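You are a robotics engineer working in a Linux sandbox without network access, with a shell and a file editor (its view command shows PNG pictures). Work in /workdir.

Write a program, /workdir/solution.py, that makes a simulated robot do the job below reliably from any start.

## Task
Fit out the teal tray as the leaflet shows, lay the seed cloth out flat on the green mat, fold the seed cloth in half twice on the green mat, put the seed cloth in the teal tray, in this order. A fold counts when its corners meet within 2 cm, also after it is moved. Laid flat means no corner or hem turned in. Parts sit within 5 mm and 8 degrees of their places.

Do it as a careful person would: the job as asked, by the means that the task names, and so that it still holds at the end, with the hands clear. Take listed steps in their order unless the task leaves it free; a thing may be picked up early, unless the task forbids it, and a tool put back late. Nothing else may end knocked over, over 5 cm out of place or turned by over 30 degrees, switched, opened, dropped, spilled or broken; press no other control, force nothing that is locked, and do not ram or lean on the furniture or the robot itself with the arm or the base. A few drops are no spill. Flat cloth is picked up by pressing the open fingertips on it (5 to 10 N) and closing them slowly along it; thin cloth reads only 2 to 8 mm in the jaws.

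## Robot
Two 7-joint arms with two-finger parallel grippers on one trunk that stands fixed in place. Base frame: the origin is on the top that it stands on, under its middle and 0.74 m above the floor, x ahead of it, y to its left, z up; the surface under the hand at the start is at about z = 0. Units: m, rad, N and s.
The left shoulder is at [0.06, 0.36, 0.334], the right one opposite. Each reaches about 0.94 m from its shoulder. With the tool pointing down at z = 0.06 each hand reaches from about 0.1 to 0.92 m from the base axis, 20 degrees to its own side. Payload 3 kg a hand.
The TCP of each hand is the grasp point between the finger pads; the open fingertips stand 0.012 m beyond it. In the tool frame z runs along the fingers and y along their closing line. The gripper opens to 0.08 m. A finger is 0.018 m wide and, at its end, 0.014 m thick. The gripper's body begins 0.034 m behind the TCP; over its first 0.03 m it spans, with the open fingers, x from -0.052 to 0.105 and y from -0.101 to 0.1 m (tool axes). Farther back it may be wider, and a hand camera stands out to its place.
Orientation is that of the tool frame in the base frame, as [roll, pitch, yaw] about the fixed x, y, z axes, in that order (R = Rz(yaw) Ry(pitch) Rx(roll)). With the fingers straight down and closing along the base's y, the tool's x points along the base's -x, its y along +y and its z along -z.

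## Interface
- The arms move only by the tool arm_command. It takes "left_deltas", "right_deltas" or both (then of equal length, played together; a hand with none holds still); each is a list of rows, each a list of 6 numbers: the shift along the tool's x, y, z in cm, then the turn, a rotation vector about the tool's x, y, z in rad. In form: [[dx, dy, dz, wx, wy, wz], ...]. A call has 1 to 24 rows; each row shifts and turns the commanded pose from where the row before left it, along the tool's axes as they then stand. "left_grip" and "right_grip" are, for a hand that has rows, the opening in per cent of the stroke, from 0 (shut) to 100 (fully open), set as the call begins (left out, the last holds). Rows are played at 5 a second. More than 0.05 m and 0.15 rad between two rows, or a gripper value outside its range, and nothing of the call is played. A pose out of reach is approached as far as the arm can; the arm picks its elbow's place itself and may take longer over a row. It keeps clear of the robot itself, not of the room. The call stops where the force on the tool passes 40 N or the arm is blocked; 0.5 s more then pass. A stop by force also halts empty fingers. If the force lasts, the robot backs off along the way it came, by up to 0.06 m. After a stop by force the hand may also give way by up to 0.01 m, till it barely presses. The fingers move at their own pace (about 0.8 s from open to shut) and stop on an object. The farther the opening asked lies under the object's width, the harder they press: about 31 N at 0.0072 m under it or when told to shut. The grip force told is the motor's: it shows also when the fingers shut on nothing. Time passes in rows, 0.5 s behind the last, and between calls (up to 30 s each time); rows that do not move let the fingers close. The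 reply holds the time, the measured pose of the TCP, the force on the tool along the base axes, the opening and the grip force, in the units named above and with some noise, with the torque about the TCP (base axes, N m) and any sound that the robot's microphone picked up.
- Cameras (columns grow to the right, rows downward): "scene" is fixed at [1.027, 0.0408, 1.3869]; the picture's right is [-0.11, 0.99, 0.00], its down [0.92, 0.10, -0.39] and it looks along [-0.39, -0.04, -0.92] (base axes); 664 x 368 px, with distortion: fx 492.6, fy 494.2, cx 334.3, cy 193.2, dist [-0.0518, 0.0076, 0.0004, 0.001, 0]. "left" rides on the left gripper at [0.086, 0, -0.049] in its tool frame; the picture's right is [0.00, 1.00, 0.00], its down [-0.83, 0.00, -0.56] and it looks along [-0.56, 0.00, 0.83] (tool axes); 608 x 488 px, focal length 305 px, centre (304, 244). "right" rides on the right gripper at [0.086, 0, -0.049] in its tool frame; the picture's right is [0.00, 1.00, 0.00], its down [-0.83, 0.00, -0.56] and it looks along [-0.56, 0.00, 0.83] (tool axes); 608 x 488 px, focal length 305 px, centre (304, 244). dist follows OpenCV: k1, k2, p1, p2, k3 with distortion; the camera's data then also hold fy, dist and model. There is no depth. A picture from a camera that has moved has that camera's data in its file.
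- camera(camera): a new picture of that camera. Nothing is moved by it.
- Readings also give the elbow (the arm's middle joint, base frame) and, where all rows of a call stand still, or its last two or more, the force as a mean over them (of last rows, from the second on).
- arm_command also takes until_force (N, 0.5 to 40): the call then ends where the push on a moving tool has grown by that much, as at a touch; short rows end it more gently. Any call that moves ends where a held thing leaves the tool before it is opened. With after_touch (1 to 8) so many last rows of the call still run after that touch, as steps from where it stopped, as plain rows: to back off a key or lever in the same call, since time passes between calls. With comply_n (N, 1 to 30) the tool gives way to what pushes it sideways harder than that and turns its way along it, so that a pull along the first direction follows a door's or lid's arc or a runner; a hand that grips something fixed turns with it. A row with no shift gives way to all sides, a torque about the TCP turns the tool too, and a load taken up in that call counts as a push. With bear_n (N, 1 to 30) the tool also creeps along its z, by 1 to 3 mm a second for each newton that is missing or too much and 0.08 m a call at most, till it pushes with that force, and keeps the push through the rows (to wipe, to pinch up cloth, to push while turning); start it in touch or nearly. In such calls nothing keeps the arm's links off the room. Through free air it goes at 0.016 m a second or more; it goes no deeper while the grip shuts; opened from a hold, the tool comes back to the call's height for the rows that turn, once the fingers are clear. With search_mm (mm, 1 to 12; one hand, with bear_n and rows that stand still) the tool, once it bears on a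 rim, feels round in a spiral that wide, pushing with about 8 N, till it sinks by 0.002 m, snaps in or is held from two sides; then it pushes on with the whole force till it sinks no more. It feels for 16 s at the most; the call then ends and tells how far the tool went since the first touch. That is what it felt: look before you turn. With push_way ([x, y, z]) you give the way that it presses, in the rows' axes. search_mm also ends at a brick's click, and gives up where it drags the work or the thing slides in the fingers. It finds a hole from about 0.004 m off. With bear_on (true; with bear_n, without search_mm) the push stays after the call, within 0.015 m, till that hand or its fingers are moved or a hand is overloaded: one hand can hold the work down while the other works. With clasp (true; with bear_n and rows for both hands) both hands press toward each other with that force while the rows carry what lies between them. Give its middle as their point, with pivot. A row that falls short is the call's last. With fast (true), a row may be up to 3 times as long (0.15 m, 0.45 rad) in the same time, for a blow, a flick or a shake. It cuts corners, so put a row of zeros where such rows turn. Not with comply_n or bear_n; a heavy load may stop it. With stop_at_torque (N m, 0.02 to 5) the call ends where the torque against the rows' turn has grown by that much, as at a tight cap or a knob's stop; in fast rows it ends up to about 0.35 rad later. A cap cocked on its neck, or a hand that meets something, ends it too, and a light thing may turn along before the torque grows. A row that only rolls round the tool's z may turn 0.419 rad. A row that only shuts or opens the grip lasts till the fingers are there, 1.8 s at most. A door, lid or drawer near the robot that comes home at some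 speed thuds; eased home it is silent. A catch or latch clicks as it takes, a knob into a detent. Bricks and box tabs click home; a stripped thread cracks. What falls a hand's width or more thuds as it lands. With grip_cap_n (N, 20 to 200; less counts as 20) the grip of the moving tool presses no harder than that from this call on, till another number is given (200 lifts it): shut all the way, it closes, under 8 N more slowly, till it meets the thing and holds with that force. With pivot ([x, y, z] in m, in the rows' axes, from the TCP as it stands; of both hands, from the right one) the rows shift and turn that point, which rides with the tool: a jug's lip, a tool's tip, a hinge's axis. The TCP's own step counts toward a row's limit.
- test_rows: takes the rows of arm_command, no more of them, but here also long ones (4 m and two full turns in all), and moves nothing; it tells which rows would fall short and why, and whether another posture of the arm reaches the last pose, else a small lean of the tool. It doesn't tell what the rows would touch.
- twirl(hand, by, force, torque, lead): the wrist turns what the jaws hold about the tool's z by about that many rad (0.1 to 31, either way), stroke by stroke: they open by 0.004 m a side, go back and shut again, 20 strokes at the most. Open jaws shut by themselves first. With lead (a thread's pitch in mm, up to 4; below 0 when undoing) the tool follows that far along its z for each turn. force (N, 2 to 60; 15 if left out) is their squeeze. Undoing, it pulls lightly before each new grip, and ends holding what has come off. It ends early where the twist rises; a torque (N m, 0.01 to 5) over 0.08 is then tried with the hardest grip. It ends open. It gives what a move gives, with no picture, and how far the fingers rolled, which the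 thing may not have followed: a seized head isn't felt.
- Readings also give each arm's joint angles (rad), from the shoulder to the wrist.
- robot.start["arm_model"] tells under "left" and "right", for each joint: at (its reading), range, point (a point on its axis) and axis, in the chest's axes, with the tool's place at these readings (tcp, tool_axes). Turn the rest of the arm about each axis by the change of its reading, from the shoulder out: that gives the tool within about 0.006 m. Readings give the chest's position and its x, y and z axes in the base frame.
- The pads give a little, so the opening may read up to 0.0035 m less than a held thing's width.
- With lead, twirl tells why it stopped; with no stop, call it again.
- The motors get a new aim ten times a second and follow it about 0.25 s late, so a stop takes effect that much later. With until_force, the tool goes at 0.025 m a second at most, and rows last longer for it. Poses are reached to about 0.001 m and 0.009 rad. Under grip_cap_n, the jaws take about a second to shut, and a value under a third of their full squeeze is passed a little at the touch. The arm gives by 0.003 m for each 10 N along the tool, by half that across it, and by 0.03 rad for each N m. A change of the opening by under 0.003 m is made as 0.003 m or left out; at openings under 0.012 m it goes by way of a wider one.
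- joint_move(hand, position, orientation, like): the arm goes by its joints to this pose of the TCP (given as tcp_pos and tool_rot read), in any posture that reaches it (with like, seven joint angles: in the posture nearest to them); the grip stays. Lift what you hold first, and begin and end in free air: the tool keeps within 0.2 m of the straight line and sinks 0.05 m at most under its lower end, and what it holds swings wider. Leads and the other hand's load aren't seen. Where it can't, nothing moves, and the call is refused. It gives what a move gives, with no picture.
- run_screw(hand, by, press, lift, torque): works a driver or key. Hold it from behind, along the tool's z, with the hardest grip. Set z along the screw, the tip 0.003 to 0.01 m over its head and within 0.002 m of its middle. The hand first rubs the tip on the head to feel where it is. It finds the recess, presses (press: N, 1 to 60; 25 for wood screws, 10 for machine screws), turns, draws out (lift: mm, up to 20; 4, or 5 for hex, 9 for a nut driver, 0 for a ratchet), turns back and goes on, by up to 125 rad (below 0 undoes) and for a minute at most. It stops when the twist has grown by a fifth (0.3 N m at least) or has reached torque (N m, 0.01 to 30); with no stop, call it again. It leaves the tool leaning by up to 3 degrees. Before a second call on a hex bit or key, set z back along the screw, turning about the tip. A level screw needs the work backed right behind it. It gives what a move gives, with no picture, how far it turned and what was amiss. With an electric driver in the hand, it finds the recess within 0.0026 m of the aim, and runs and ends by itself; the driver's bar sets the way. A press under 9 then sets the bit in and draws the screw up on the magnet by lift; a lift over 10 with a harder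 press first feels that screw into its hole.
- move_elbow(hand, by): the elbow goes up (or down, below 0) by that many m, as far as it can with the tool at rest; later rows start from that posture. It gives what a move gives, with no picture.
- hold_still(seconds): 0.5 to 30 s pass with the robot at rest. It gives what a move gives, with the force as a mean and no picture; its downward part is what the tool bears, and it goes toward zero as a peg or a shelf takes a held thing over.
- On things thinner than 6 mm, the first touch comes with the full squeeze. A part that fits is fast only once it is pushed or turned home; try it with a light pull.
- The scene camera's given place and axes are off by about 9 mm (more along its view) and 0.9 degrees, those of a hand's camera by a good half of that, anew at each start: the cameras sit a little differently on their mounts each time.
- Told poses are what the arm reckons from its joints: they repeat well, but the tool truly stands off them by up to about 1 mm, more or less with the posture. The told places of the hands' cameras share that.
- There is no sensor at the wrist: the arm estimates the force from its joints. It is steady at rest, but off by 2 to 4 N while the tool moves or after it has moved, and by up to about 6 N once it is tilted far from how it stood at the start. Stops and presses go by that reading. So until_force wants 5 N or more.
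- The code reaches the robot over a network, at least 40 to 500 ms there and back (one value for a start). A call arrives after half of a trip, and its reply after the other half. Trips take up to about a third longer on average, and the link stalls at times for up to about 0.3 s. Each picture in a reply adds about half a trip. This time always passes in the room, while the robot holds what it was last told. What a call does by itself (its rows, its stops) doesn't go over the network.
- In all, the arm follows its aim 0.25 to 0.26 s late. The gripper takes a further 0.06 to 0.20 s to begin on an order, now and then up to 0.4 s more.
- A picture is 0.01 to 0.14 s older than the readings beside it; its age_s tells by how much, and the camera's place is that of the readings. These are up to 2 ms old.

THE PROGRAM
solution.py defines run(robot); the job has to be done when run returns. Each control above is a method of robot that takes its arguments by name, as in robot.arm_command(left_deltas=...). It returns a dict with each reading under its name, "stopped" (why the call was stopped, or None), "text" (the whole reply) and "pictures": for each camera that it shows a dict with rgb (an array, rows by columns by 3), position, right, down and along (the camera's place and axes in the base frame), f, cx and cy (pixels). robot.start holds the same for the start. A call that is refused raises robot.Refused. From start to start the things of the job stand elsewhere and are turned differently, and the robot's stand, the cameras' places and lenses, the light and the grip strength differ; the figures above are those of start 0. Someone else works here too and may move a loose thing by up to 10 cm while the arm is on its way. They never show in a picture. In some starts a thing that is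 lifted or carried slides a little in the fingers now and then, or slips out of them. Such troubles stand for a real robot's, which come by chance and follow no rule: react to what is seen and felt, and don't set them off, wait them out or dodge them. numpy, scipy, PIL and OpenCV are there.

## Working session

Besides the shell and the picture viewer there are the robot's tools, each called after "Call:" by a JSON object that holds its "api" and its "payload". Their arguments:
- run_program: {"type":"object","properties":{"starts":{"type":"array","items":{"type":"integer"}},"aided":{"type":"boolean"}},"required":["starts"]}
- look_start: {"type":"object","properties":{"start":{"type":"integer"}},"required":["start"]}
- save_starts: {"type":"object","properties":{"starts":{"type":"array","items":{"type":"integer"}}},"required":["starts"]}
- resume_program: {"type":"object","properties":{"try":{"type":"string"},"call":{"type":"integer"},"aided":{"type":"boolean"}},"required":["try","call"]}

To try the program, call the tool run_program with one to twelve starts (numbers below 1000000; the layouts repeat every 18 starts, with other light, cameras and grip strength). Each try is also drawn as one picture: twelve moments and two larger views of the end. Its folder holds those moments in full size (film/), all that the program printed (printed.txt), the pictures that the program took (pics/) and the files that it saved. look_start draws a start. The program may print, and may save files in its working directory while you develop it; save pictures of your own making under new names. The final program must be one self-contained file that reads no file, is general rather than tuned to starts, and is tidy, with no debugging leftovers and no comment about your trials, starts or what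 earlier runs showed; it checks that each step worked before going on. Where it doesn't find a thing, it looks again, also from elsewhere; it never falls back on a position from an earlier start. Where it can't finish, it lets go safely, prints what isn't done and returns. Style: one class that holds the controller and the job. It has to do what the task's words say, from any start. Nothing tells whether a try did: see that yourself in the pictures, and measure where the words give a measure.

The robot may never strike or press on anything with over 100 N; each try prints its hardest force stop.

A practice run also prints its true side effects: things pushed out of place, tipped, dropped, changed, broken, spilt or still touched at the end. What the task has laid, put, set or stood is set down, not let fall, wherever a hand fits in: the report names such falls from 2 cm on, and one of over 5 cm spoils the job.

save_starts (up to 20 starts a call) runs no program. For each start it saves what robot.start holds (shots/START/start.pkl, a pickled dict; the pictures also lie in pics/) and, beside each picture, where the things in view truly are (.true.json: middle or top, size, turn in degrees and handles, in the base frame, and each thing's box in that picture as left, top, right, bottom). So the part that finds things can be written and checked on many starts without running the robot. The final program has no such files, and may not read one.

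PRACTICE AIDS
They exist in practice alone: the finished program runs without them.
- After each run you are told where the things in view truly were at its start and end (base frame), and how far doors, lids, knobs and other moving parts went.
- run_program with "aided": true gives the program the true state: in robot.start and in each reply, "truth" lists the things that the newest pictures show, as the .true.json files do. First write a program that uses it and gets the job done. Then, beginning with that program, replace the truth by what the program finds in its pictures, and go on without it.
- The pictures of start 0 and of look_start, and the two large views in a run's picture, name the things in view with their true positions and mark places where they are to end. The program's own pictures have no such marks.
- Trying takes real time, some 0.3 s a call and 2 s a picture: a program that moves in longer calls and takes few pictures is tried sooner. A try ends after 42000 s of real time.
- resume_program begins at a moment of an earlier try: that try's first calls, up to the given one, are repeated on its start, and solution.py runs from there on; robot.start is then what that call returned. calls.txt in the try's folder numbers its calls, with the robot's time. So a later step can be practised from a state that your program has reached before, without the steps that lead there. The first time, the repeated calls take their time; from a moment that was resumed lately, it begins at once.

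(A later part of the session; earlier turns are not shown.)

Call:
{"api": "run_program", "payload": {"starts": [96,97,98,99,100,101,102,103,104,105,106,107]}}

```text
start 96: the program ran to its end; ended at 1210 s after 643 calls; force stops 1, the hardest at 67 N; side effects: none; picture: runs/139_start96/film.png
truly, at the start (base frame, m): teal tray middle [0.542, 0.334, 0.016], turned 89.0 degrees; bamboo lath middle [0.52, -0.45, 0.011], turned 40.0 degrees; bamboo lath middle [0.563, -0.325, 0.022], turned 94.0 degrees; bamboo lath middle [0.559, -0.271, 0.022], turned 94.0 degrees; bamboo lath middle [0.582, -0.175, 0.011], turned 85.0 degrees; seed cloth middle [0.52, 0.046, 0.025], its own corners [[0.619, 0.007, 0.027], [0.556, 0.053, 0.001], [0.426, 0.064, 0.001], [0.55, 0.011, 0.037]], 15% lying open; green mat top [0.51, 0.005, 0.0], turned 90.0 degrees; teal tray top [0.549, 0.334, 0.016], turned 89.0 degrees; parts board middle [0.531, -0.3, 0.014], turned 94.0 degrees; leaflet middle [0.166, -0.018, 0.133], turned 88.0 degrees
truly, at the end (base frame, m): teal tray middle [0.541, 0.334, 0.016], turned 90.0 degrees; bamboo lath middle [0.548, 0.256, 0.01], turned 90.0 degrees; bamboo lath middle [0.548, 0.36, 0.01], turned -91.0 degrees; bamboo lath middle [0.549, 0.412, 0.01], turned -91.0 degrees; bamboo lath middle [0.547, 0.307, 0.01], turned 89.0 degrees; white seed label middle [0.426, 0.334, 0.053], turned 90.0 degrees; seed cloth middle [0.551, 0.344, 0.023], its own corners [[0.636, 0.276, 0.019], [0.628, 0.276, 0.02], [0.628, 0.28, 0.008], [0.635, 0.286, 0.013]], 25% lying open; green mat top [0.51, 0.005, 0.0], turned 90.0 degrees; teal tray top [0.548, 0.333, 0.016], turned 90.0 degrees; parts board middle [0.531, -0.3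, 0.014], turned 94.0 degrees

start 97: the program ran to its end; ended at 887 s after 489 calls; force stops 0; side effects: none; picture: runs/139_start97/film.png
truly, at the start (base frame, m): teal tray middle [0.508, 0.233, 0.016], turned 88.0 degrees; bamboo lath middle [0.456, -0.515, 0.018], turned 108.0 degrees; bamboo lath middle [0.548, -0.435, 0.022], turned 89.0 degrees; bamboo lath middle [0.549, -0.381, 0.022], turned 89.0 degrees; bamboo lath middle [0.512, -0.314, 0.022], turned 94.0 degrees; white seed label middle [0.381, -0.374, 0.049], turned 89.0 degrees; seed cloth middle [0.515, -0.073, 0.024], its own corners [[0.618, -0.055, 0.026], [0.548, -0.05, 0.001], [0.447, -0.044, 0.001], [0.551, -0.106, 0.001]], 15% lying open; green mat top [0.51, -0.095, 0.0], turned 90.0 degrees; teal tray top [0.515, 0.232, 0.016], turned 88.0 degrees; parts board middle [0.519, -0.408, 0.014], turned 89.0 degrees; leaflet middle [0.195, -0.077, 0.133], turned 90.0 degrees
truly, at the end (base frame, m): teal tray middle [0.508, 0.233, 0.016], turned 88.0 degrees; bamboo lath middle [0.516, 0.259, 0.01], turned -92.0 degrees; bamboo lath middle [0.512, 0.155, 0.01], turned 88.0 degrees; bamboo lath middle [0.515, 0.207, 0.01], turned 88.0 degrees; bamboo lath middle [0.518, 0.31, 0.01], turned 88.0 degrees; white seed label middle [0.393, 0.237, 0.053], turned 88.0 degrees; seed cloth middle [0.515, 0.233, 0.023], its own corners [[0.594, 0.161, 0.023], [0.592, 0.163, 0.021], [0.586, 0.158, 0.019], [0.58, 0.159, 0.022]], 24% lying open; green mat top [0.51, -0.095, 0.0], turned 90.0 degrees; teal tray top [0.515, 0.233, 0.016], turned 88.0 degrees; parts board middle [0.518, -0.405, 0.014], turned 88.0 degrees; leaflet middle [0.195, -0.077, 0.133], turned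 90.0 degrees

start 98: the program ran to its end; ended at 759 s after 439 calls; force stops 0; side effects: none; picture: runs/139_start98/film.png
truly, at the start (base frame, m): teal tray middle [0.53, 0.331, 0.016], turned 84.0 degrees; bamboo lath middle [0.58, -0.466, 0.016], turned 148.0 degrees; bamboo lath middle [0.547, -0.345, 0.022], turned 94.0 degrees; bamboo lath middle [0.543, -0.291, 0.022], turned 94.0 degrees; bamboo lath middle [0.599, -0.211, 0.016], turned 101.0 degrees; white seed label middle [0.374, -0.3, 0.049], turned 94.0 degrees; seed cloth middle [0.433, 0.049, 0.026], its own corners [[0.541, 0.042, 0.011], [0.457, 0.052, 0.002], [0.346, 0.091, 0.001], [0.447, 0.005, 0.024]], 15% lying open; green mat top [0.51, 0.005, 0.0], turned 90.0 degrees; teal tray top [0.537, 0.33, 0.016], turned 84.0 degrees; parts board middle [0.515, -0.32, 0.014], turned 94.0 degrees; leaflet middle [0.196, -0.021, 0.133], turned 81.0 degrees
truly, at the end (base frame, m): teal tray middle [0.53, 0.33, 0.016], turned 84.0 degrees; bamboo lath middle [0.528, 0.252, 0.01], turned -96.0 degrees; bamboo lath middle [0.534, 0.304, 0.01], turned -96.0 degrees; bamboo lath middle [0.544, 0.408, 0.01], turned -96.0 degrees; bamboo lath middle [0.539, 0.356, 0.01], turned -96.0 degrees; white seed label middle [0.415, 0.342, 0.053], turned 81.0 degrees; seed cloth middle [0.532, 0.332, 0.021], its own corners [[0.6, 0.251, 0.018], [0.587, 0.248, 0.017], [0.596, 0.247, 0.021], [0.601, 0.249, 0.019]], 26% lying open; green mat top [0.51, 0.005, 0.0], turned 90.0 degrees; teal tray top [0.536, 0.329, 0.016], turned 84.0 degrees; parts board middle [0.515, -0.32, 0.014], turned 94.0 degrees

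start 99: the program ran to its end; ended at 1128 s after 593 calls; force stops 1, the hardest at 40 N; side effects: none; picture: runs/139_start99/film.png
truly, at the start (base frame, m): teal tray middle [0.514, 0.329, 0.016], turned 95.0 degrees; bamboo lath middle [0.581, -0.47, 0.011], turned -138.0 degrees; bamboo lath middle [0.539, -0.342, 0.022], turned 90.0 degrees; bamboo lath middle [0.539, -0.288, 0.022], turned 90.0 degrees; bamboo lath middle [0.509, -0.213, 0.016], turned 76.0 degrees; white seed label middle [0.37, -0.286, 0.049], turned 90.0 degrees; seed cloth middle [0.452, -0.017, 0.021], its own corners [[0.558, -0.043, 0.018], [0.473, -0.025, 0.001], [0.359, -0.014, 0.001], [0.484, -0.042, 0.034]], 17% lying open; green mat top [0.51, 0.005, 0.0], turned 90.0 degrees; teal tray top [0.521, 0.33, 0.016], turned 95.0 degrees; parts board middle [0.509, -0.315, 0.014], turned 90.0 degrees; leaflet middle [0.163, -0.013, 0.133], turned 91.0 degrees
truly, at the end (base frame, m): teal tray middle [0.512, 0.332, 0.016], turned 94.0 degrees; bamboo lath middle [0.526, 0.256, 0.01], turned -86.0 degrees; bamboo lath middle [0.521, 0.308, 0.01], turned 94.0 degrees; bamboo lath middle [0.516, 0.36, 0.01], turned 94.0 degrees; bamboo lath middle [0.512, 0.411, 0.01], turned 94.0 degrees; white seed label middle [0.398, 0.325, 0.053], turned 96.0 degrees; seed cloth middle [0.529, 0.347, 0.02], its own corners [[0.621, 0.292, 0.025], [0.624, 0.296, 0.018], [0.622, 0.296, 0.016], [0.618, 0.295, 0.014]], 26% lying open; green mat top [0.51, 0.005, 0.0], turned 90.0 degrees; teal tray top [0.519, 0.333, 0.016], turned 94.0 degrees; parts board middle [0.509, -0.315, 0.014], turned 90.0 degrees

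start 100: the program ran to its end; ended at 1226 s after 741 calls; force stops 0; side effects: none; picture: runs/139_start100/film.png
truly, at the start (base frame, m): teal tray middle [0.533, 0.38, 0.016], turned 90.0 degrees; bamboo lath middle [0.497, -0.38, 0.006], turned -90.0 degrees; bamboo lath middle [0.56, -0.287, 0.022], turned 90.0 degrees; bamboo lath middle [0.56, -0.233, 0.022], turned 90.0 degrees; bamboo lath middle [0.326, -0.303, 0.006], turned -13.0 degrees; white seed label middle [0.391, -0.23, 0.049], turned 90.0 degrees; seed cloth middle [0.478, 0.079, 0.027], its own corners [[0.579, 0.058, 0.011], [0.503, 0.089, 0.001], [0.398, 0.093, 0.001], [0.481, 0.034, 0.029]], 14% lying open; green mat top [0.51, 0.055, 0.0], turned 90.0 degrees; teal tray top [0.54, 0.38, 0.016], turned 90.0 degrees; parts board middle [0.53, -0.26, 0.014], turned 90.0 degrees; leaflet middle [0.183, 0.067, 0.133], turned 87.0 degrees
truly, at the end (base frame, m): teal tray middle [0.533, 0.378, 0.016], turned 90.0 degrees; bamboo lath middle [0.541, 0.3, 0.01], turned -90.0 degrees; bamboo lath middle [0.539, 0.404, 0.01], turned 90.0 degrees; bamboo lath middle [0.538, 0.457, 0.01], turned 90.0 degrees; bamboo lath middle [0.539, 0.352, 0.01], turned 90.0 degrees; white seed label middle [0.419, 0.377, 0.053], turned 90.0 degrees; seed cloth middle [0.534, 0.379, 0.022], its own corners [[0.606, 0.302, 0.017], [0.604, 0.306, 0.027], [0.614, 0.308, 0.021], [0.613, 0.31, 0.019]], 25% lying open; green mat top [0.51, 0.055, 0.0], turned 90.0 degrees; teal tray top [0.54, 0.378, 0.016], turned 90.0 degrees; parts board middle [0.53, -0.26, 0.014], turned 90.0 degrees

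start 101: the program ran to its end; ended at 1079 s after 545 calls; force stops 1, the hardest at 40 N; side effects: none; picture: runs/139_start101/film.png
truly, at the start (base frame, m): teal tray middle [0.529, 0.371, 0.016], turned 83.0 degrees; bamboo lath middle [0.586, -0.407, 0.006], turned -100.0 degrees; bamboo lath middle [0.56, -0.287, 0.022], turned 90.0 degrees; bamboo lath middle [0.56, -0.233, 0.022], turned 90.0 degrees; bamboo lath middle [0.56, -0.179, 0.022], turned 90.0 degrees; white seed label middle [0.391, -0.23, 0.049], turned 90.0 degrees; seed cloth middle [0.515, 0.068, 0.025], its own corners [[0.613, 0.069, 0.009], [0.547, 0.085, 0.001], [0.436, 0.126, 0.001], [0.526, 0.015, 0.001]], 16% lying open; green mat top [0.51, 0.055, 0.0], turned 90.0 degrees; teal tray top [0.536, 0.371, 0.016], turned 83.0 degrees; parts board middle [0.53, -0.26, 0.014], turned 90.0 degrees
truly, at the end (base frame, m): teal tray middle [0.528, 0.372, 0.016], turned 83.0 degrees; bamboo lath middle [0.524, 0.295, 0.01], turned -97.0 degrees; bamboo lath middle [0.53, 0.346, 0.01], turned 83.0 degrees; bamboo lath middle [0.539, 0.398, 0.01], turned 83.0 degrees; bamboo lath middle [0.543, 0.449, 0.01], turned 83.0 degrees; white seed label middle [0.414, 0.386, 0.053], turned 83.0 degrees; seed cloth middle [0.536, 0.374, 0.023], its own corners [[0.607, 0.29, 0.021], [0.594, 0.292, 0.025], [0.605, 0.297, 0.017], [0.609, 0.302, 0.02]], 24% lying open; green mat top [0.51, 0.055, 0.0], turned 90.0 degrees; teal tray top [0.535, 0.371, 0.016], turned 83.0 degrees; parts board middle [0.53, -0.26, 0.014], turned 90.0 degrees

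start 102: the program ran to its end; ended at 1798 s after 1051 calls; force stops 0; side effects: none; picture: runs/139_start102/film.png
truly, at the start (base frame, m): teal tray middle [0.536, 0.227, 0.016], turned 79.0 degrees; bamboo lath middle [0.569, -0.535, 0.015], turned 63.0 degrees; bamboo lath middle [0.556, -0.444, 0.022], turned 91.0 degrees; bamboo lath middle [0.555, -0.39, 0.022], turned 91.0 degrees; bamboo lath middle [0.612, -0.336, 0.022], turned 86.0 degrees; white seed label middle [0.386, -0.39, 0.049], turned 91.0 degrees; seed cloth middle [0.513, -0.054, 0.021], its own corners [[0.611, -0.07, 0.013], [0.545, -0.035, 0.001], [0.427, -0.02, 0.001], [0.536, -0.104, 0.001]], 15% lying open; green mat top [0.51, -0.095, 0.0], turned 90.0 degrees; teal tray top [0.542, 0.225, 0.016], turned 79.0 degrees; parts board middle [0.526, -0.417, 0.014], turned 91.0 degrees; leaflet middle [0.208, -0.085, 0.133], turned 83.0 degrees
truly, at the end (base frame, m): teal tray middle [0.535, 0.228, 0.016], turned 79.0 degrees; bamboo lath middle [0.525, 0.151, 0.01], turned 79.0 degrees; bamboo lath middle [0.537, 0.202, 0.01], turned 79.0 degrees; bamboo lath middle [0.556, 0.304, 0.01], turned 79.0 degrees; bamboo lath middle [0.545, 0.253, 0.01], turned 79.0 degrees; white seed label middle [0.421, 0.251, 0.053], turned 79.0 degrees; seed cloth middle [0.55, 0.234, 0.022], its own corners [[0.616, 0.149, 0.017], [0.619, 0.15, 0.017], [0.62, 0.161, 0.013], [0.618, 0.159, 0.011]], 25% lying open; green mat top [0.51, -0.095, 0.0], turned 90.0 degrees; teal tray top [0.542, 0.227, 0.016], turned 79.0 degrees; parts board middle [0.526, -0.417, 0.014], turned 91.0 degrees; leaflet middle [0.208, -0.085, 0.133], turned 83.0 degrees

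start 103: the program ran to its end; ended at 1079 s after 515 calls; force stops 0; side effects: none; picture: runs/139_start103/film.png
truly, at the start (base frame, m): teal tray middle [0.535, 0.322, 0.016], turned 94.0 degrees; bamboo lath middle [0.502, -0.472, 0.01], turned -58.0 degrees; bamboo lath middle [0.55, -0.338, 0.022], turned 80.0 degrees; bamboo lath middle [0.56, -0.284, 0.022], turned 80.0 degrees; bamboo lath middle [0.569, -0.231, 0.022], turned 80.0 degrees; white seed label middle [0.394, -0.251, 0.049], turned 80.0 degrees; seed cloth middle [0.49, -0.059, 0.021], its own corners [[0.587, -0.042, 0.018], [0.52, -0.035, 0.001], [0.401, -0.048, 0.001], [0.523, -0.089, 0.001]], 16% lying open; green mat top [0.51, 0.005, 0.0], turned 90.0 degrees; teal tray top [0.542, 0.322, 0.016], turned 94.0 degrees; parts board middle [0.525, -0.306, 0.014], turned 80.0 degrees; leaflet middle [0.202, 0.021, 0.133], turned 93.0 degrees
truly, at the end (base frame, m): teal tray middle [0.534, 0.326, 0.016], turned 93.0 degrees; bamboo lath middle [0.545, 0.249, 0.01], turned 93.0 degrees; bamboo lath middle [0.541, 0.301, 0.01], turned 93.0 degrees; bamboo lath middle [0.539, 0.353, 0.01], turned 93.0 degrees; bamboo lath middle [0.537, 0.404, 0.01], turned 93.0 degrees; white seed label middle [0.419, 0.32, 0.053], turned 96.0 degrees; seed cloth middle [0.539, 0.329, 0.022], its own corners [[0.622, 0.263, 0.021], [0.62, 0.263, 0.023], [0.619, 0.26, 0.025], [0.614, 0.26, 0.018]], 25% lying open; green mat top [0.51, 0.005, 0.0], turned 90.0 degrees; teal tray top [0.541, 0.326, 0.016], turned 93.0 degrees; parts board middle [0.525, -0.306, 0.014], turned 80.0 degrees; leaflet middle [0.202, 0.021, 0.133], turned 93.0 degrees

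start 104: the program ran to its end; ended at 1090 s after 592 calls; force stops 1, the hardest at 40 N; side effects: none; picture: runs/139_start104/film.png
truly, at the start (base frame, m): teal tray middle [0.507, 0.321, 0.016], turned 87.0 degrees; bamboo lath middle [0.511, -0.497, 0.011], turned 165.0 degrees; bamboo lath middle [0.546, -0.349, 0.022], turned 88.0 degrees; bamboo lath middle [0.548, -0.295, 0.022], turned 88.0 degrees; bamboo lath middle [0.549, -0.241, 0.022], turned 88.0 degrees; white seed label middle [0.379, -0.286, 0.049], turned 88.0 degrees; seed cloth middle [0.446, 0.018, 0.025], its own corners [[0.547, 0.01, 0.008], [0.459, 0.01, 0.001], [0.386, 0.028, 0.001], [0.476, -0.001, 0.039]], 16% lying open; green mat top [0.51, 0.005, 0.0], turned 90.0 degrees; teal tray top [0.514, 0.321, 0.016], turned 87.0 degrees; parts board middle [0.517, -0.321, 0.014], turned 88.0 degrees; leaflet middle [0.194, -0.019, 0.133], turned 93.0 degrees
truly, at the end (base frame, m): teal tray middle [0.507, 0.322, 0.016], turned 87.0 degrees; bamboo lath middle [0.508, 0.244, 0.01], turned -93.0 degrees; bamboo lath middle [0.511, 0.296, 0.01], turned 87.0 degrees; bamboo lath middle [0.517, 0.4, 0.01], turned 87.0 degrees; bamboo lath middle [0.514, 0.347, 0.01], turned 87.0 degrees; white seed label middle [0.393, 0.328, 0.053], turned 87.0 degrees; seed cloth middle [0.512, 0.323, 0.022], its own corners [[0.579, 0.243, 0.018], [0.58, 0.247, 0.028], [0.587, 0.246, 0.02], [0.586, 0.25, 0.017]], 25% lying open; green mat top [0.51, 0.005, 0.0], turned 90.0 degrees; teal tray top [0.513, 0.321, 0.016], turned 87.0 degrees; parts board middle [0.517, -0.321, 0.014], turned 88.0 degrees; leaflet middle [0.194, -0.019, 0.133], turned 93.0 degrees

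start 105: the program ran to its end; ended at 1983 s after 1164 calls; force stops 0; side effects: none; picture: runs/139_start105/film.png
truly, at the start (base frame, m): teal tray middle [0.512, 0.328, 0.016], turned 88.0 degrees; bamboo lath middle [0.503, -0.438, 0.014], turned 105.0 degrees; bamboo lath middle [0.534, -0.343, 0.022], turned 88.0 degrees; bamboo lath middle [0.536, -0.289, 0.022], turned 88.0 degrees; bamboo lath middle [0.587, -0.211, 0.013], turned 111.0 degrees; white seed label middle [0.367, -0.281, 0.049], turned 88.0 degrees; seed cloth middle [0.535, -0.025, 0.021], its own corners [[0.628, 0.011, 0.011], [0.568, 0.001, 0.001], [0.45, -0.004, 0.002], [0.571, -0.075, 0.001]], 16% lying open; green mat top [0.51, 0.005, 0.0], turned 90.0 degrees; teal tray top [0.519, 0.328, 0.016], turned 88.0 degrees; parts board middle [0.505, -0.315, 0.014], turned 88.0 degrees; leaflet middle [0.173, 0.012, 0.133], turned 90.0 degrees
truly, at the end (base frame, m): teal tray middle [0.512, 0.328, 0.016], turned 88.0 degrees; bamboo lath middle [0.516, 0.251, 0.01], turned 88.0 degrees; bamboo lath middle [0.516, 0.303, 0.01], turned 88.0 degrees; bamboo lath middle [0.518, 0.355, 0.01], turned 88.0 degrees; bamboo lath middle [0.52, 0.406, 0.01], turned 88.0 degrees; white seed label middle [0.397, 0.331, 0.053], turned 88.0 degrees; seed cloth middle [0.518, 0.333, 0.023], its own corners [[0.6, 0.267, 0.014], [0.593, 0.268, 0.019], [0.594, 0.263, 0.009], [0.599, 0.27, 0.01]], 24% lying open; green mat top [0.51, 0.005, 0.0], turned 90.0 degrees; teal tray top [0.519, 0.328, 0.016], turned 88.0 degrees; parts board middle [0.505, -0.315, 0.014], turned 88.0 degrees

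start 106: the program ran to its end; ended at 1147 s after 616 calls; force stops 0; side effects: none; picture: runs/139_start106/film.png
truly, at the start (base frame, m): teal tray middle [0.529, 0.32, 0.016], turned 88.0 degrees; bamboo lath middle [0.556, -0.466, 0.01], turned 117.0 degrees; bamboo lath middle [0.544, -0.342, 0.022], turned 88.0 degrees; bamboo lath middle [0.546, -0.288, 0.022], turned 88.0 degrees; bamboo lath middle [0.548, -0.234, 0.022], turned 88.0 degrees; white seed label middle [0.377, -0.28, 0.049], turned 88.0 degrees; seed cloth middle [0.512, 0.004, 0.025], its own corners [[0.61, 0.024, 0.013], [0.527, 0.016, 0.001], [0.417, 0.003, 0.001], [0.543, -0.028, 0.033]], 14% lying open; green mat top [0.51, 0.005, 0.0], turned 90.0 degrees; teal tray top [0.536, 0.32, 0.016], turned 88.0 degrees; parts board middle [0.515, -0.314, 0.014], turned 88.0 degrees
truly, at the end (base frame, m): teal tray middle [0.528, 0.321, 0.016], turned 88.0 degrees; bamboo lath middle [0.531, 0.244, 0.01], turned 88.0 degrees; bamboo lath middle [0.536, 0.347, 0.01], turned 88.0 degrees; bamboo lath middle [0.539, 0.399, 0.01], turned 87.0 degrees; bamboo lath middle [0.535, 0.295, 0.01], turned 88.0 degrees; white seed label middle [0.412, 0.327, 0.053], turned 87.0 degrees; seed cloth middle [0.542, 0.327, 0.021], its own corners [[0.619, 0.254, 0.017], [0.625, 0.26, 0.017], [0.625, 0.262, 0.019], [0.616, 0.261, 0.021]], 26% lying open; green mat top [0.51, 0.005, 0.0], turned 90.0 degrees; teal tray top [0.535, 0.321, 0.016], turned 88.0 degrees; parts board middle [0.515, -0.314, 0.014], turned 88.0 degrees

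start 107: the program ran to its end; ended at 2175 s after 1215 calls; force stops 0; side effects: none; picture: runs/139_start107/film.png
truly, at the start (base frame, m): teal tray middle [0.522, 0.37, 0.016], turned 86.0 degrees; bamboo lath middle [0.461, -0.39, 0.012], turned -86.0 degrees; bamboo lath middle [0.539, -0.297, 0.022], turned 95.0 degrees; bamboo lath middle [0.535, -0.243, 0.022], turned 95.0 degrees; bamboo lath middle [0.529, -0.156, 0.006], turned -85.0 degrees; white seed label middle [0.366, -0.255, 0.049], turned 95.0 degrees; seed cloth middle [0.513, 0.03, 0.025], its own corners [[0.621, 0.017, 0.031], [0.548, 0.04, 0.001], [0.424, 0.037, 0.001], [0.541, 0.002, 0.033]], 15% lying open; green mat top [0.51, 0.055, 0.0], turned 90.0 degrees; teal tray top [0.529, 0.37, 0.016], turned 86.0 degrees; parts board middle [0.507, -0.273, 0.014], turned 95.0 degrees; leaflet middle [0.189, 0.063, 0.133], turned 84.0 degrees
truly, at the end (base frame, m): teal tray middle [0.522, 0.372, 0.016], turned 86.0 degrees; bamboo lath middle [0.532, 0.398, 0.01], turned 86.0 degrees; bamboo lath middle [0.526, 0.346, 0.01], turned 86.0 degrees; bamboo lath middle [0.534, 0.449, 0.01], turned 86.0 degrees; bamboo lath middle [0.524, 0.294, 0.01], turned 86.0 degrees; white seed label middle [0.408, 0.379, 0.053], turned 86.0 degrees; seed cloth middle [0.529, 0.371, 0.021], its own corners [[0.604, 0.295, 0.019], [0.593, 0.292, 0.019], [0.596, 0.289, 0.028], [0.602, 0.295, 0.03]], 26% lying open; green mat top [0.51, 0.055, 0.0], turned 90.0 degrees; teal tray top [0.529, 0.371, 0.016], turned 86.0 degrees; parts board middle [0.507, -0.273, 0.014], turned 95.0 degrees; leaflet middle [0.189, 0.063, 0.133], turned 84.0 degrees
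```

```bash
cd /workdir && cmp solution.py dev/old/final_139.py && echo same && wc -l solution.py && ls runs | tail -15 && ls runs/139_start96 2>/dev/null | head -20; ls dev src
```

```text
same
2003 solution.py
136_start95
137_start90
138_start90
139_start100
139_start101
139_start102
139_start103
139_start104
139_start105
139_start106
139_start107
139_start96
139_start97
139_start98
139_start99
calls.txt
film
film.png
pics
printed.txt
solution.py
dev:
a1.py
a1_run.py
a2.py
base.py
build.sh
cal006.pkl
callof.py
dbg.py
ed.py
final.py
flap.py
fold2.py
g2.py
last.sh
mk.sh
mkset.py
mont.py
old
pt.py
pv.py
r_all.py
r_cloth.py
r_cloth2.py
r_drop.py
r_flat.py
r_hem.py
r_hem2.py
r_parts.py
r_pinch.py
r_twice.py
see.sh
shows.sh
st.py
stow.py
sum.sh
sv.sh
t_as.py
t_att.py
t_cal.py
t_cl.py
t_cut.py
t_edge.py
t_f1.py
t_f2.py
t_f3.py
t_find.py
t_force.py
t_g.py
t_gap.py
t_hand.py
t_label.py
t_m.py
t_off.py
t_pair.py
t_parts.py
t_pass.py
t_pk.py
t_pk2.py
t_pk3.py
t_r.py
t_rid.py
t_shear.py
t_shear2.py
t_size.py
t_sp.py
t_stage.py
t_stow.py
t_sw.py
t_v.py
tools.py

src:
a_head.py
b_vision.py
c_parts_vision.py
d_cloth_vision.py
e_class.py
f_parts.py
g_cloth.py
h_job.py
```

```bash
cd /workdir && for d in runs/139_*; do echo "== $d"; cat $d/printed.txt | head -20; wc -l $d/calls.txt; ls $d/pics | wc -l; done
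```

```text
== runs/139_start100
741 runs/139_start100/calls.txt
292
== runs/139_start101
545 runs/139_start101/calls.txt
222
== runs/139_start102
1051 runs/139_start102/calls.txt
328
== runs/139_start103
515 runs/139_start103/calls.txt
198
== runs/139_start104
592 runs/139_start104/calls.txt
218
== runs/139_start105
1164 runs/139_start105/calls.txt
356
== runs/139_start106
616 runs/139_start106/calls.txt
254
== runs/139_start107
1215 runs/139_start107/calls.txt
388
== runs/139_start96
643 runs/139_start96/calls.txt
242
== runs/139_start97
489 runs/139_start97/calls.txt
200
== runs/139_start98
439 runs/139_start98/calls.txt
192
== runs/139_start99
593 runs/139_start99/calls.txt
250
```

View /workdir/runs/139_start96/film.png

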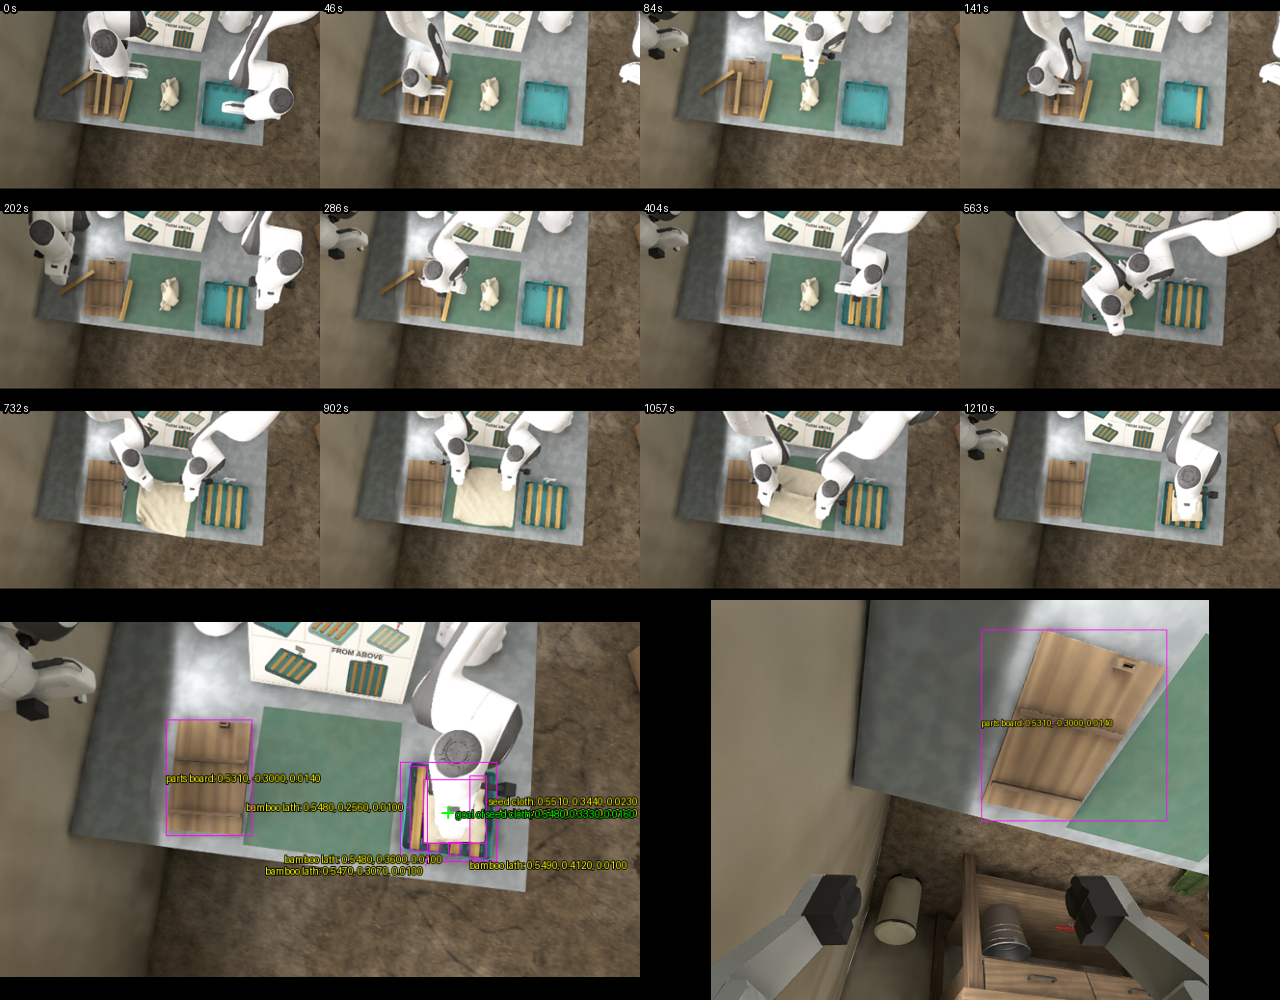

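View /workdir/runs/139_start107/film.png

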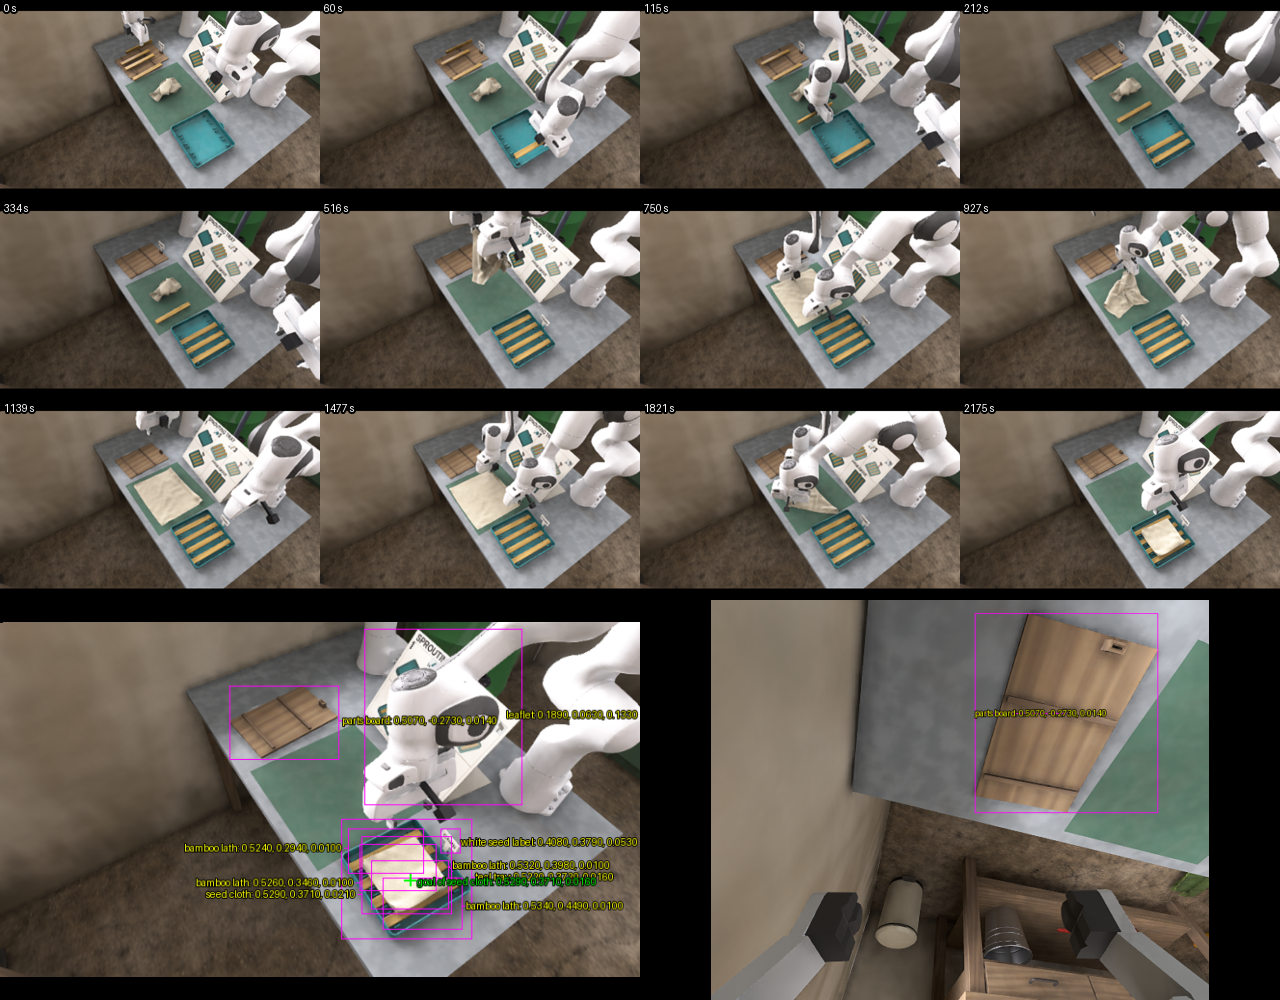

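```bash
cd /workdir && head -5 runs/139_start96/calls.txt | cut -c1-300; grep -il "stop" runs/139_*/calls.txt; for s in 96 99 101 104; do echo "== $s"; grep -in "force\b.*stop\|stopped\|overload" runs/139_start$s/calls.txt | cut -c1-250 | head -8; done; cat src/h_job.py
```

```text
1 1.6 s arm_command
2 1.8 s camera
3 2.2 s camera
4 5.7 s arm_command
5 5.9 s camera
== 96
== 99
== 101
== 104

    # ------------------------------------------------------------ the job

    def handle_cloth(self):
        """Lay the cloth flat, fold it and put it in the tray; what comes out badly is begun afresh."""
        for attempt in range(1, FRESH_STARTS + 1):
            self.done, self.misses = 1, []
            edge = self.lay_flat()
            allowed = 0.007 + 0.0005 * attempt
            try:
                self.done = 2
                if bluntness(self.fold(edge)) > allowed:
                    raise Trouble("the cloth's corners do not meet")
                self.done = 3
                edge = self.stow()
                if bluntness(edge) > allowed or area_of(edge) < 0.23 * CLOTH ** 2:
                    raise Trouble("the cloth did not stay folded in the tray")
                self.done = 4
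                return
            except Trouble as trouble:
                NOTE('TROUBLE', trouble)
                if attempt == FRESH_STARTS:
                    raise
                self.unfold()

    def withdraw(self):
        """Set down whatever a hand still holds, and take both hands clear."""
        holding = [hand for hand in HANDS if self.holds(hand) and self.state[hand + "_grasp_force"] > 2]
        if holding and self.mat is not None:
            hand, other = holding[0], OTHER[holding[0]]
            self.stay([other], 1, opening=STROKE)
            self.move({other: [self.apart(other), self.rest_pose(other)]})
            self.set_down(hand)
        self.rise(HANDS)
        self.stay(HANDS, 2, opening=STROKE)

    def work(self):
        try:
            self.survey()
            self.fit_laths()
            self.fit_label()
            self.rise(HANDS)
            NOTE('PARTS DONE')
            self.handle_cloth()
        except (Trouble, self.robot.Refused) as trouble:
            print(f"Stopped, because {trouble}. Not done: {'; '.join(STEPS[self.done:])}.")
        self.withdraw()


def run(robot):
    SproutingTrayJob(robot).work()
```

```bash
cd /workdir && cat dev/t_stage.py | head -60; cat dev/shows.sh; cat dev/mont.py; ls runs/139_start98/pics | tail -50 | tr '\n' ' '; cat runs/139_start98/pics/$(ls runs/139_start98/pics | grep json | tail -1)
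```

```text
"""first attempts: where the corners drift apart"""
import sys,glob,re,numpy as np
rows=[]
for d in sorted(sum([glob.glob('/workdir/runs/%s_start*'%r) for r in sys.argv[1:]],[])):
    L=open(d+'/log.txt').read().split('\n')
    i=next((k for k,l in enumerate(L) if l.startswith('   skew')),None)
    if i is None: continue
    G=lambda l:np.array(eval(re.search(r'\[\[.*\]\]',l).group(0)))
    c=G(next(l for l in L[i:] if l.startswith('   corners'))); m=c[:,:2].mean(0)
    o=[np.argmax((c[:,:2]-m)@w) for w in ((1,-1),(-1,-1),(-1,1),(1,1))]
    S={}; n=0
    for l in L[i:]:
        if l.startswith(('TROUBLE','ROUND')): break
        if l.startswith('   CN'):
            t=l.split()[1]
            if t=='FOLDED': n+=1
            S[t+str(n)]=G(l)[o]
    if 'FOLDED2' not in S: continue
    f=S['FOLDED1']; yc=(f[1,1]+f[2,1])/2; out='%s sk%5s'%(d.split('start')[1],L[i].split()[1])
    for t in ('FOLDED1','astride1','pinched1'):
        c=S[t]; out+=' |%3d%3d as%3d x%3d'%(c[1,1]-c[0,1],c[3,1]-c[2,1],(yc-c[1,1])-(c[2,1]-yc),c[1,0]-c[2,0])
    c=S['turned1']; out+=' | z%3d%3d%3d'%(c[1,2]-c[0,2],c[1,2]-c[2,2],c[2,2]-c[3,2])
    c=S['FOLDED2']; out+=' | %3d%3d%3d  y%3d%3d%3d  %2d'%(c[0,0]-c[1,0],c[2,0]-c[1,0],c[3,0]-c[2,0],*(c[1:,1]-c[0,1]),np.linalg.norm(c[:,None]-c,axis=-1).max())
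    rows.append((float(L[i].split()[1]),out))
for _,r in sorted(rows): print(r)
#!/bin/bash
for d in "$@"; do echo -n "$d: "; grep -E "^show| slip |square|TROUBLE" /workdir/runs/$d/log.txt | awk '{ if ($1=="show") { t=($3=="area")?"":substr($3,1,1); if (t=="s") printf "s"; else printf " %s%s/%s", $2, t ($3=="FLAT"?int($4):""), substr($(NF-2),3) } else if ($1=="square") printf " q"; else if ($1=="TROUBLE") printf " TROUBLE"; else printf " slip"}'; echo; done
import sys,cv2,numpy as np
out=sys.argv[1]; cols=int(sys.argv[2]); sc=float(sys.argv[3])
ims=[]
for f in sys.argv[4:]:
    i=cv2.imread(f)
    i=cv2.resize(i,None,fx=sc,fy=sc,interpolation=cv2.INTER_CUBIC if sc>1 else cv2.INTER_AREA)
    cv2.putText(i,'/'.join(f.split('/')[-3:]).replace('/pics','').replace('.png',''),(3,14),0,0.5,(0,0,255),1)
    ims.append(i)
H=max(i.shape[0] for i in ims);W=max(i.shape[1] for i in ims)
rows=(len(ims)+cols-1)//cols
M=np.zeros((rows*H,cols*W,3),np.uint8)
for k,i in enumerate(ims): M[k//cols*H:k//cols*H+i.shape[0],k%cols*W:k%cols*W+i.shape[1]]=i
cv2.imwrite(out,M)
292_right.json 292_right.png 312_left.json 312_left.png 313_right.json 313_right.png 336_left.json 336_left.png 337_right.json 337_right.png 359_left.json 359_left.png 360_right.json 360_right.png 371_left.json 371_left.png 372_right.json 372_right.png 382_left.json 382_left.png 383_right.json 383_right.png 390_left.json 390_left.png 391_right.json 391_right.png 398_left.json 398_left.png 399_right.json 399_right.png 419_left.json 419_left.png 420_right.json 420_right.png 453_left.json 453_left.png 454_right.json 454_right.png 458_left.json 458_left.png 460_left.json 460_left.png 461_right.json 461_right.png 479_left.json 479_left.png 486_left.json 486_left.png 489_left.json 489_left.png {"position": [0.5377, 0.3507, 0.2993],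 "right": [0.9944, -0.1059, 0.0024], "down": [-0.1019, -0.9497, 0.2963], "along": [-0.0291, -0.295, -0.9551], "f": 304.9, "cx": 304.0, "cy": 244.0, "age_s": 0.04}
```

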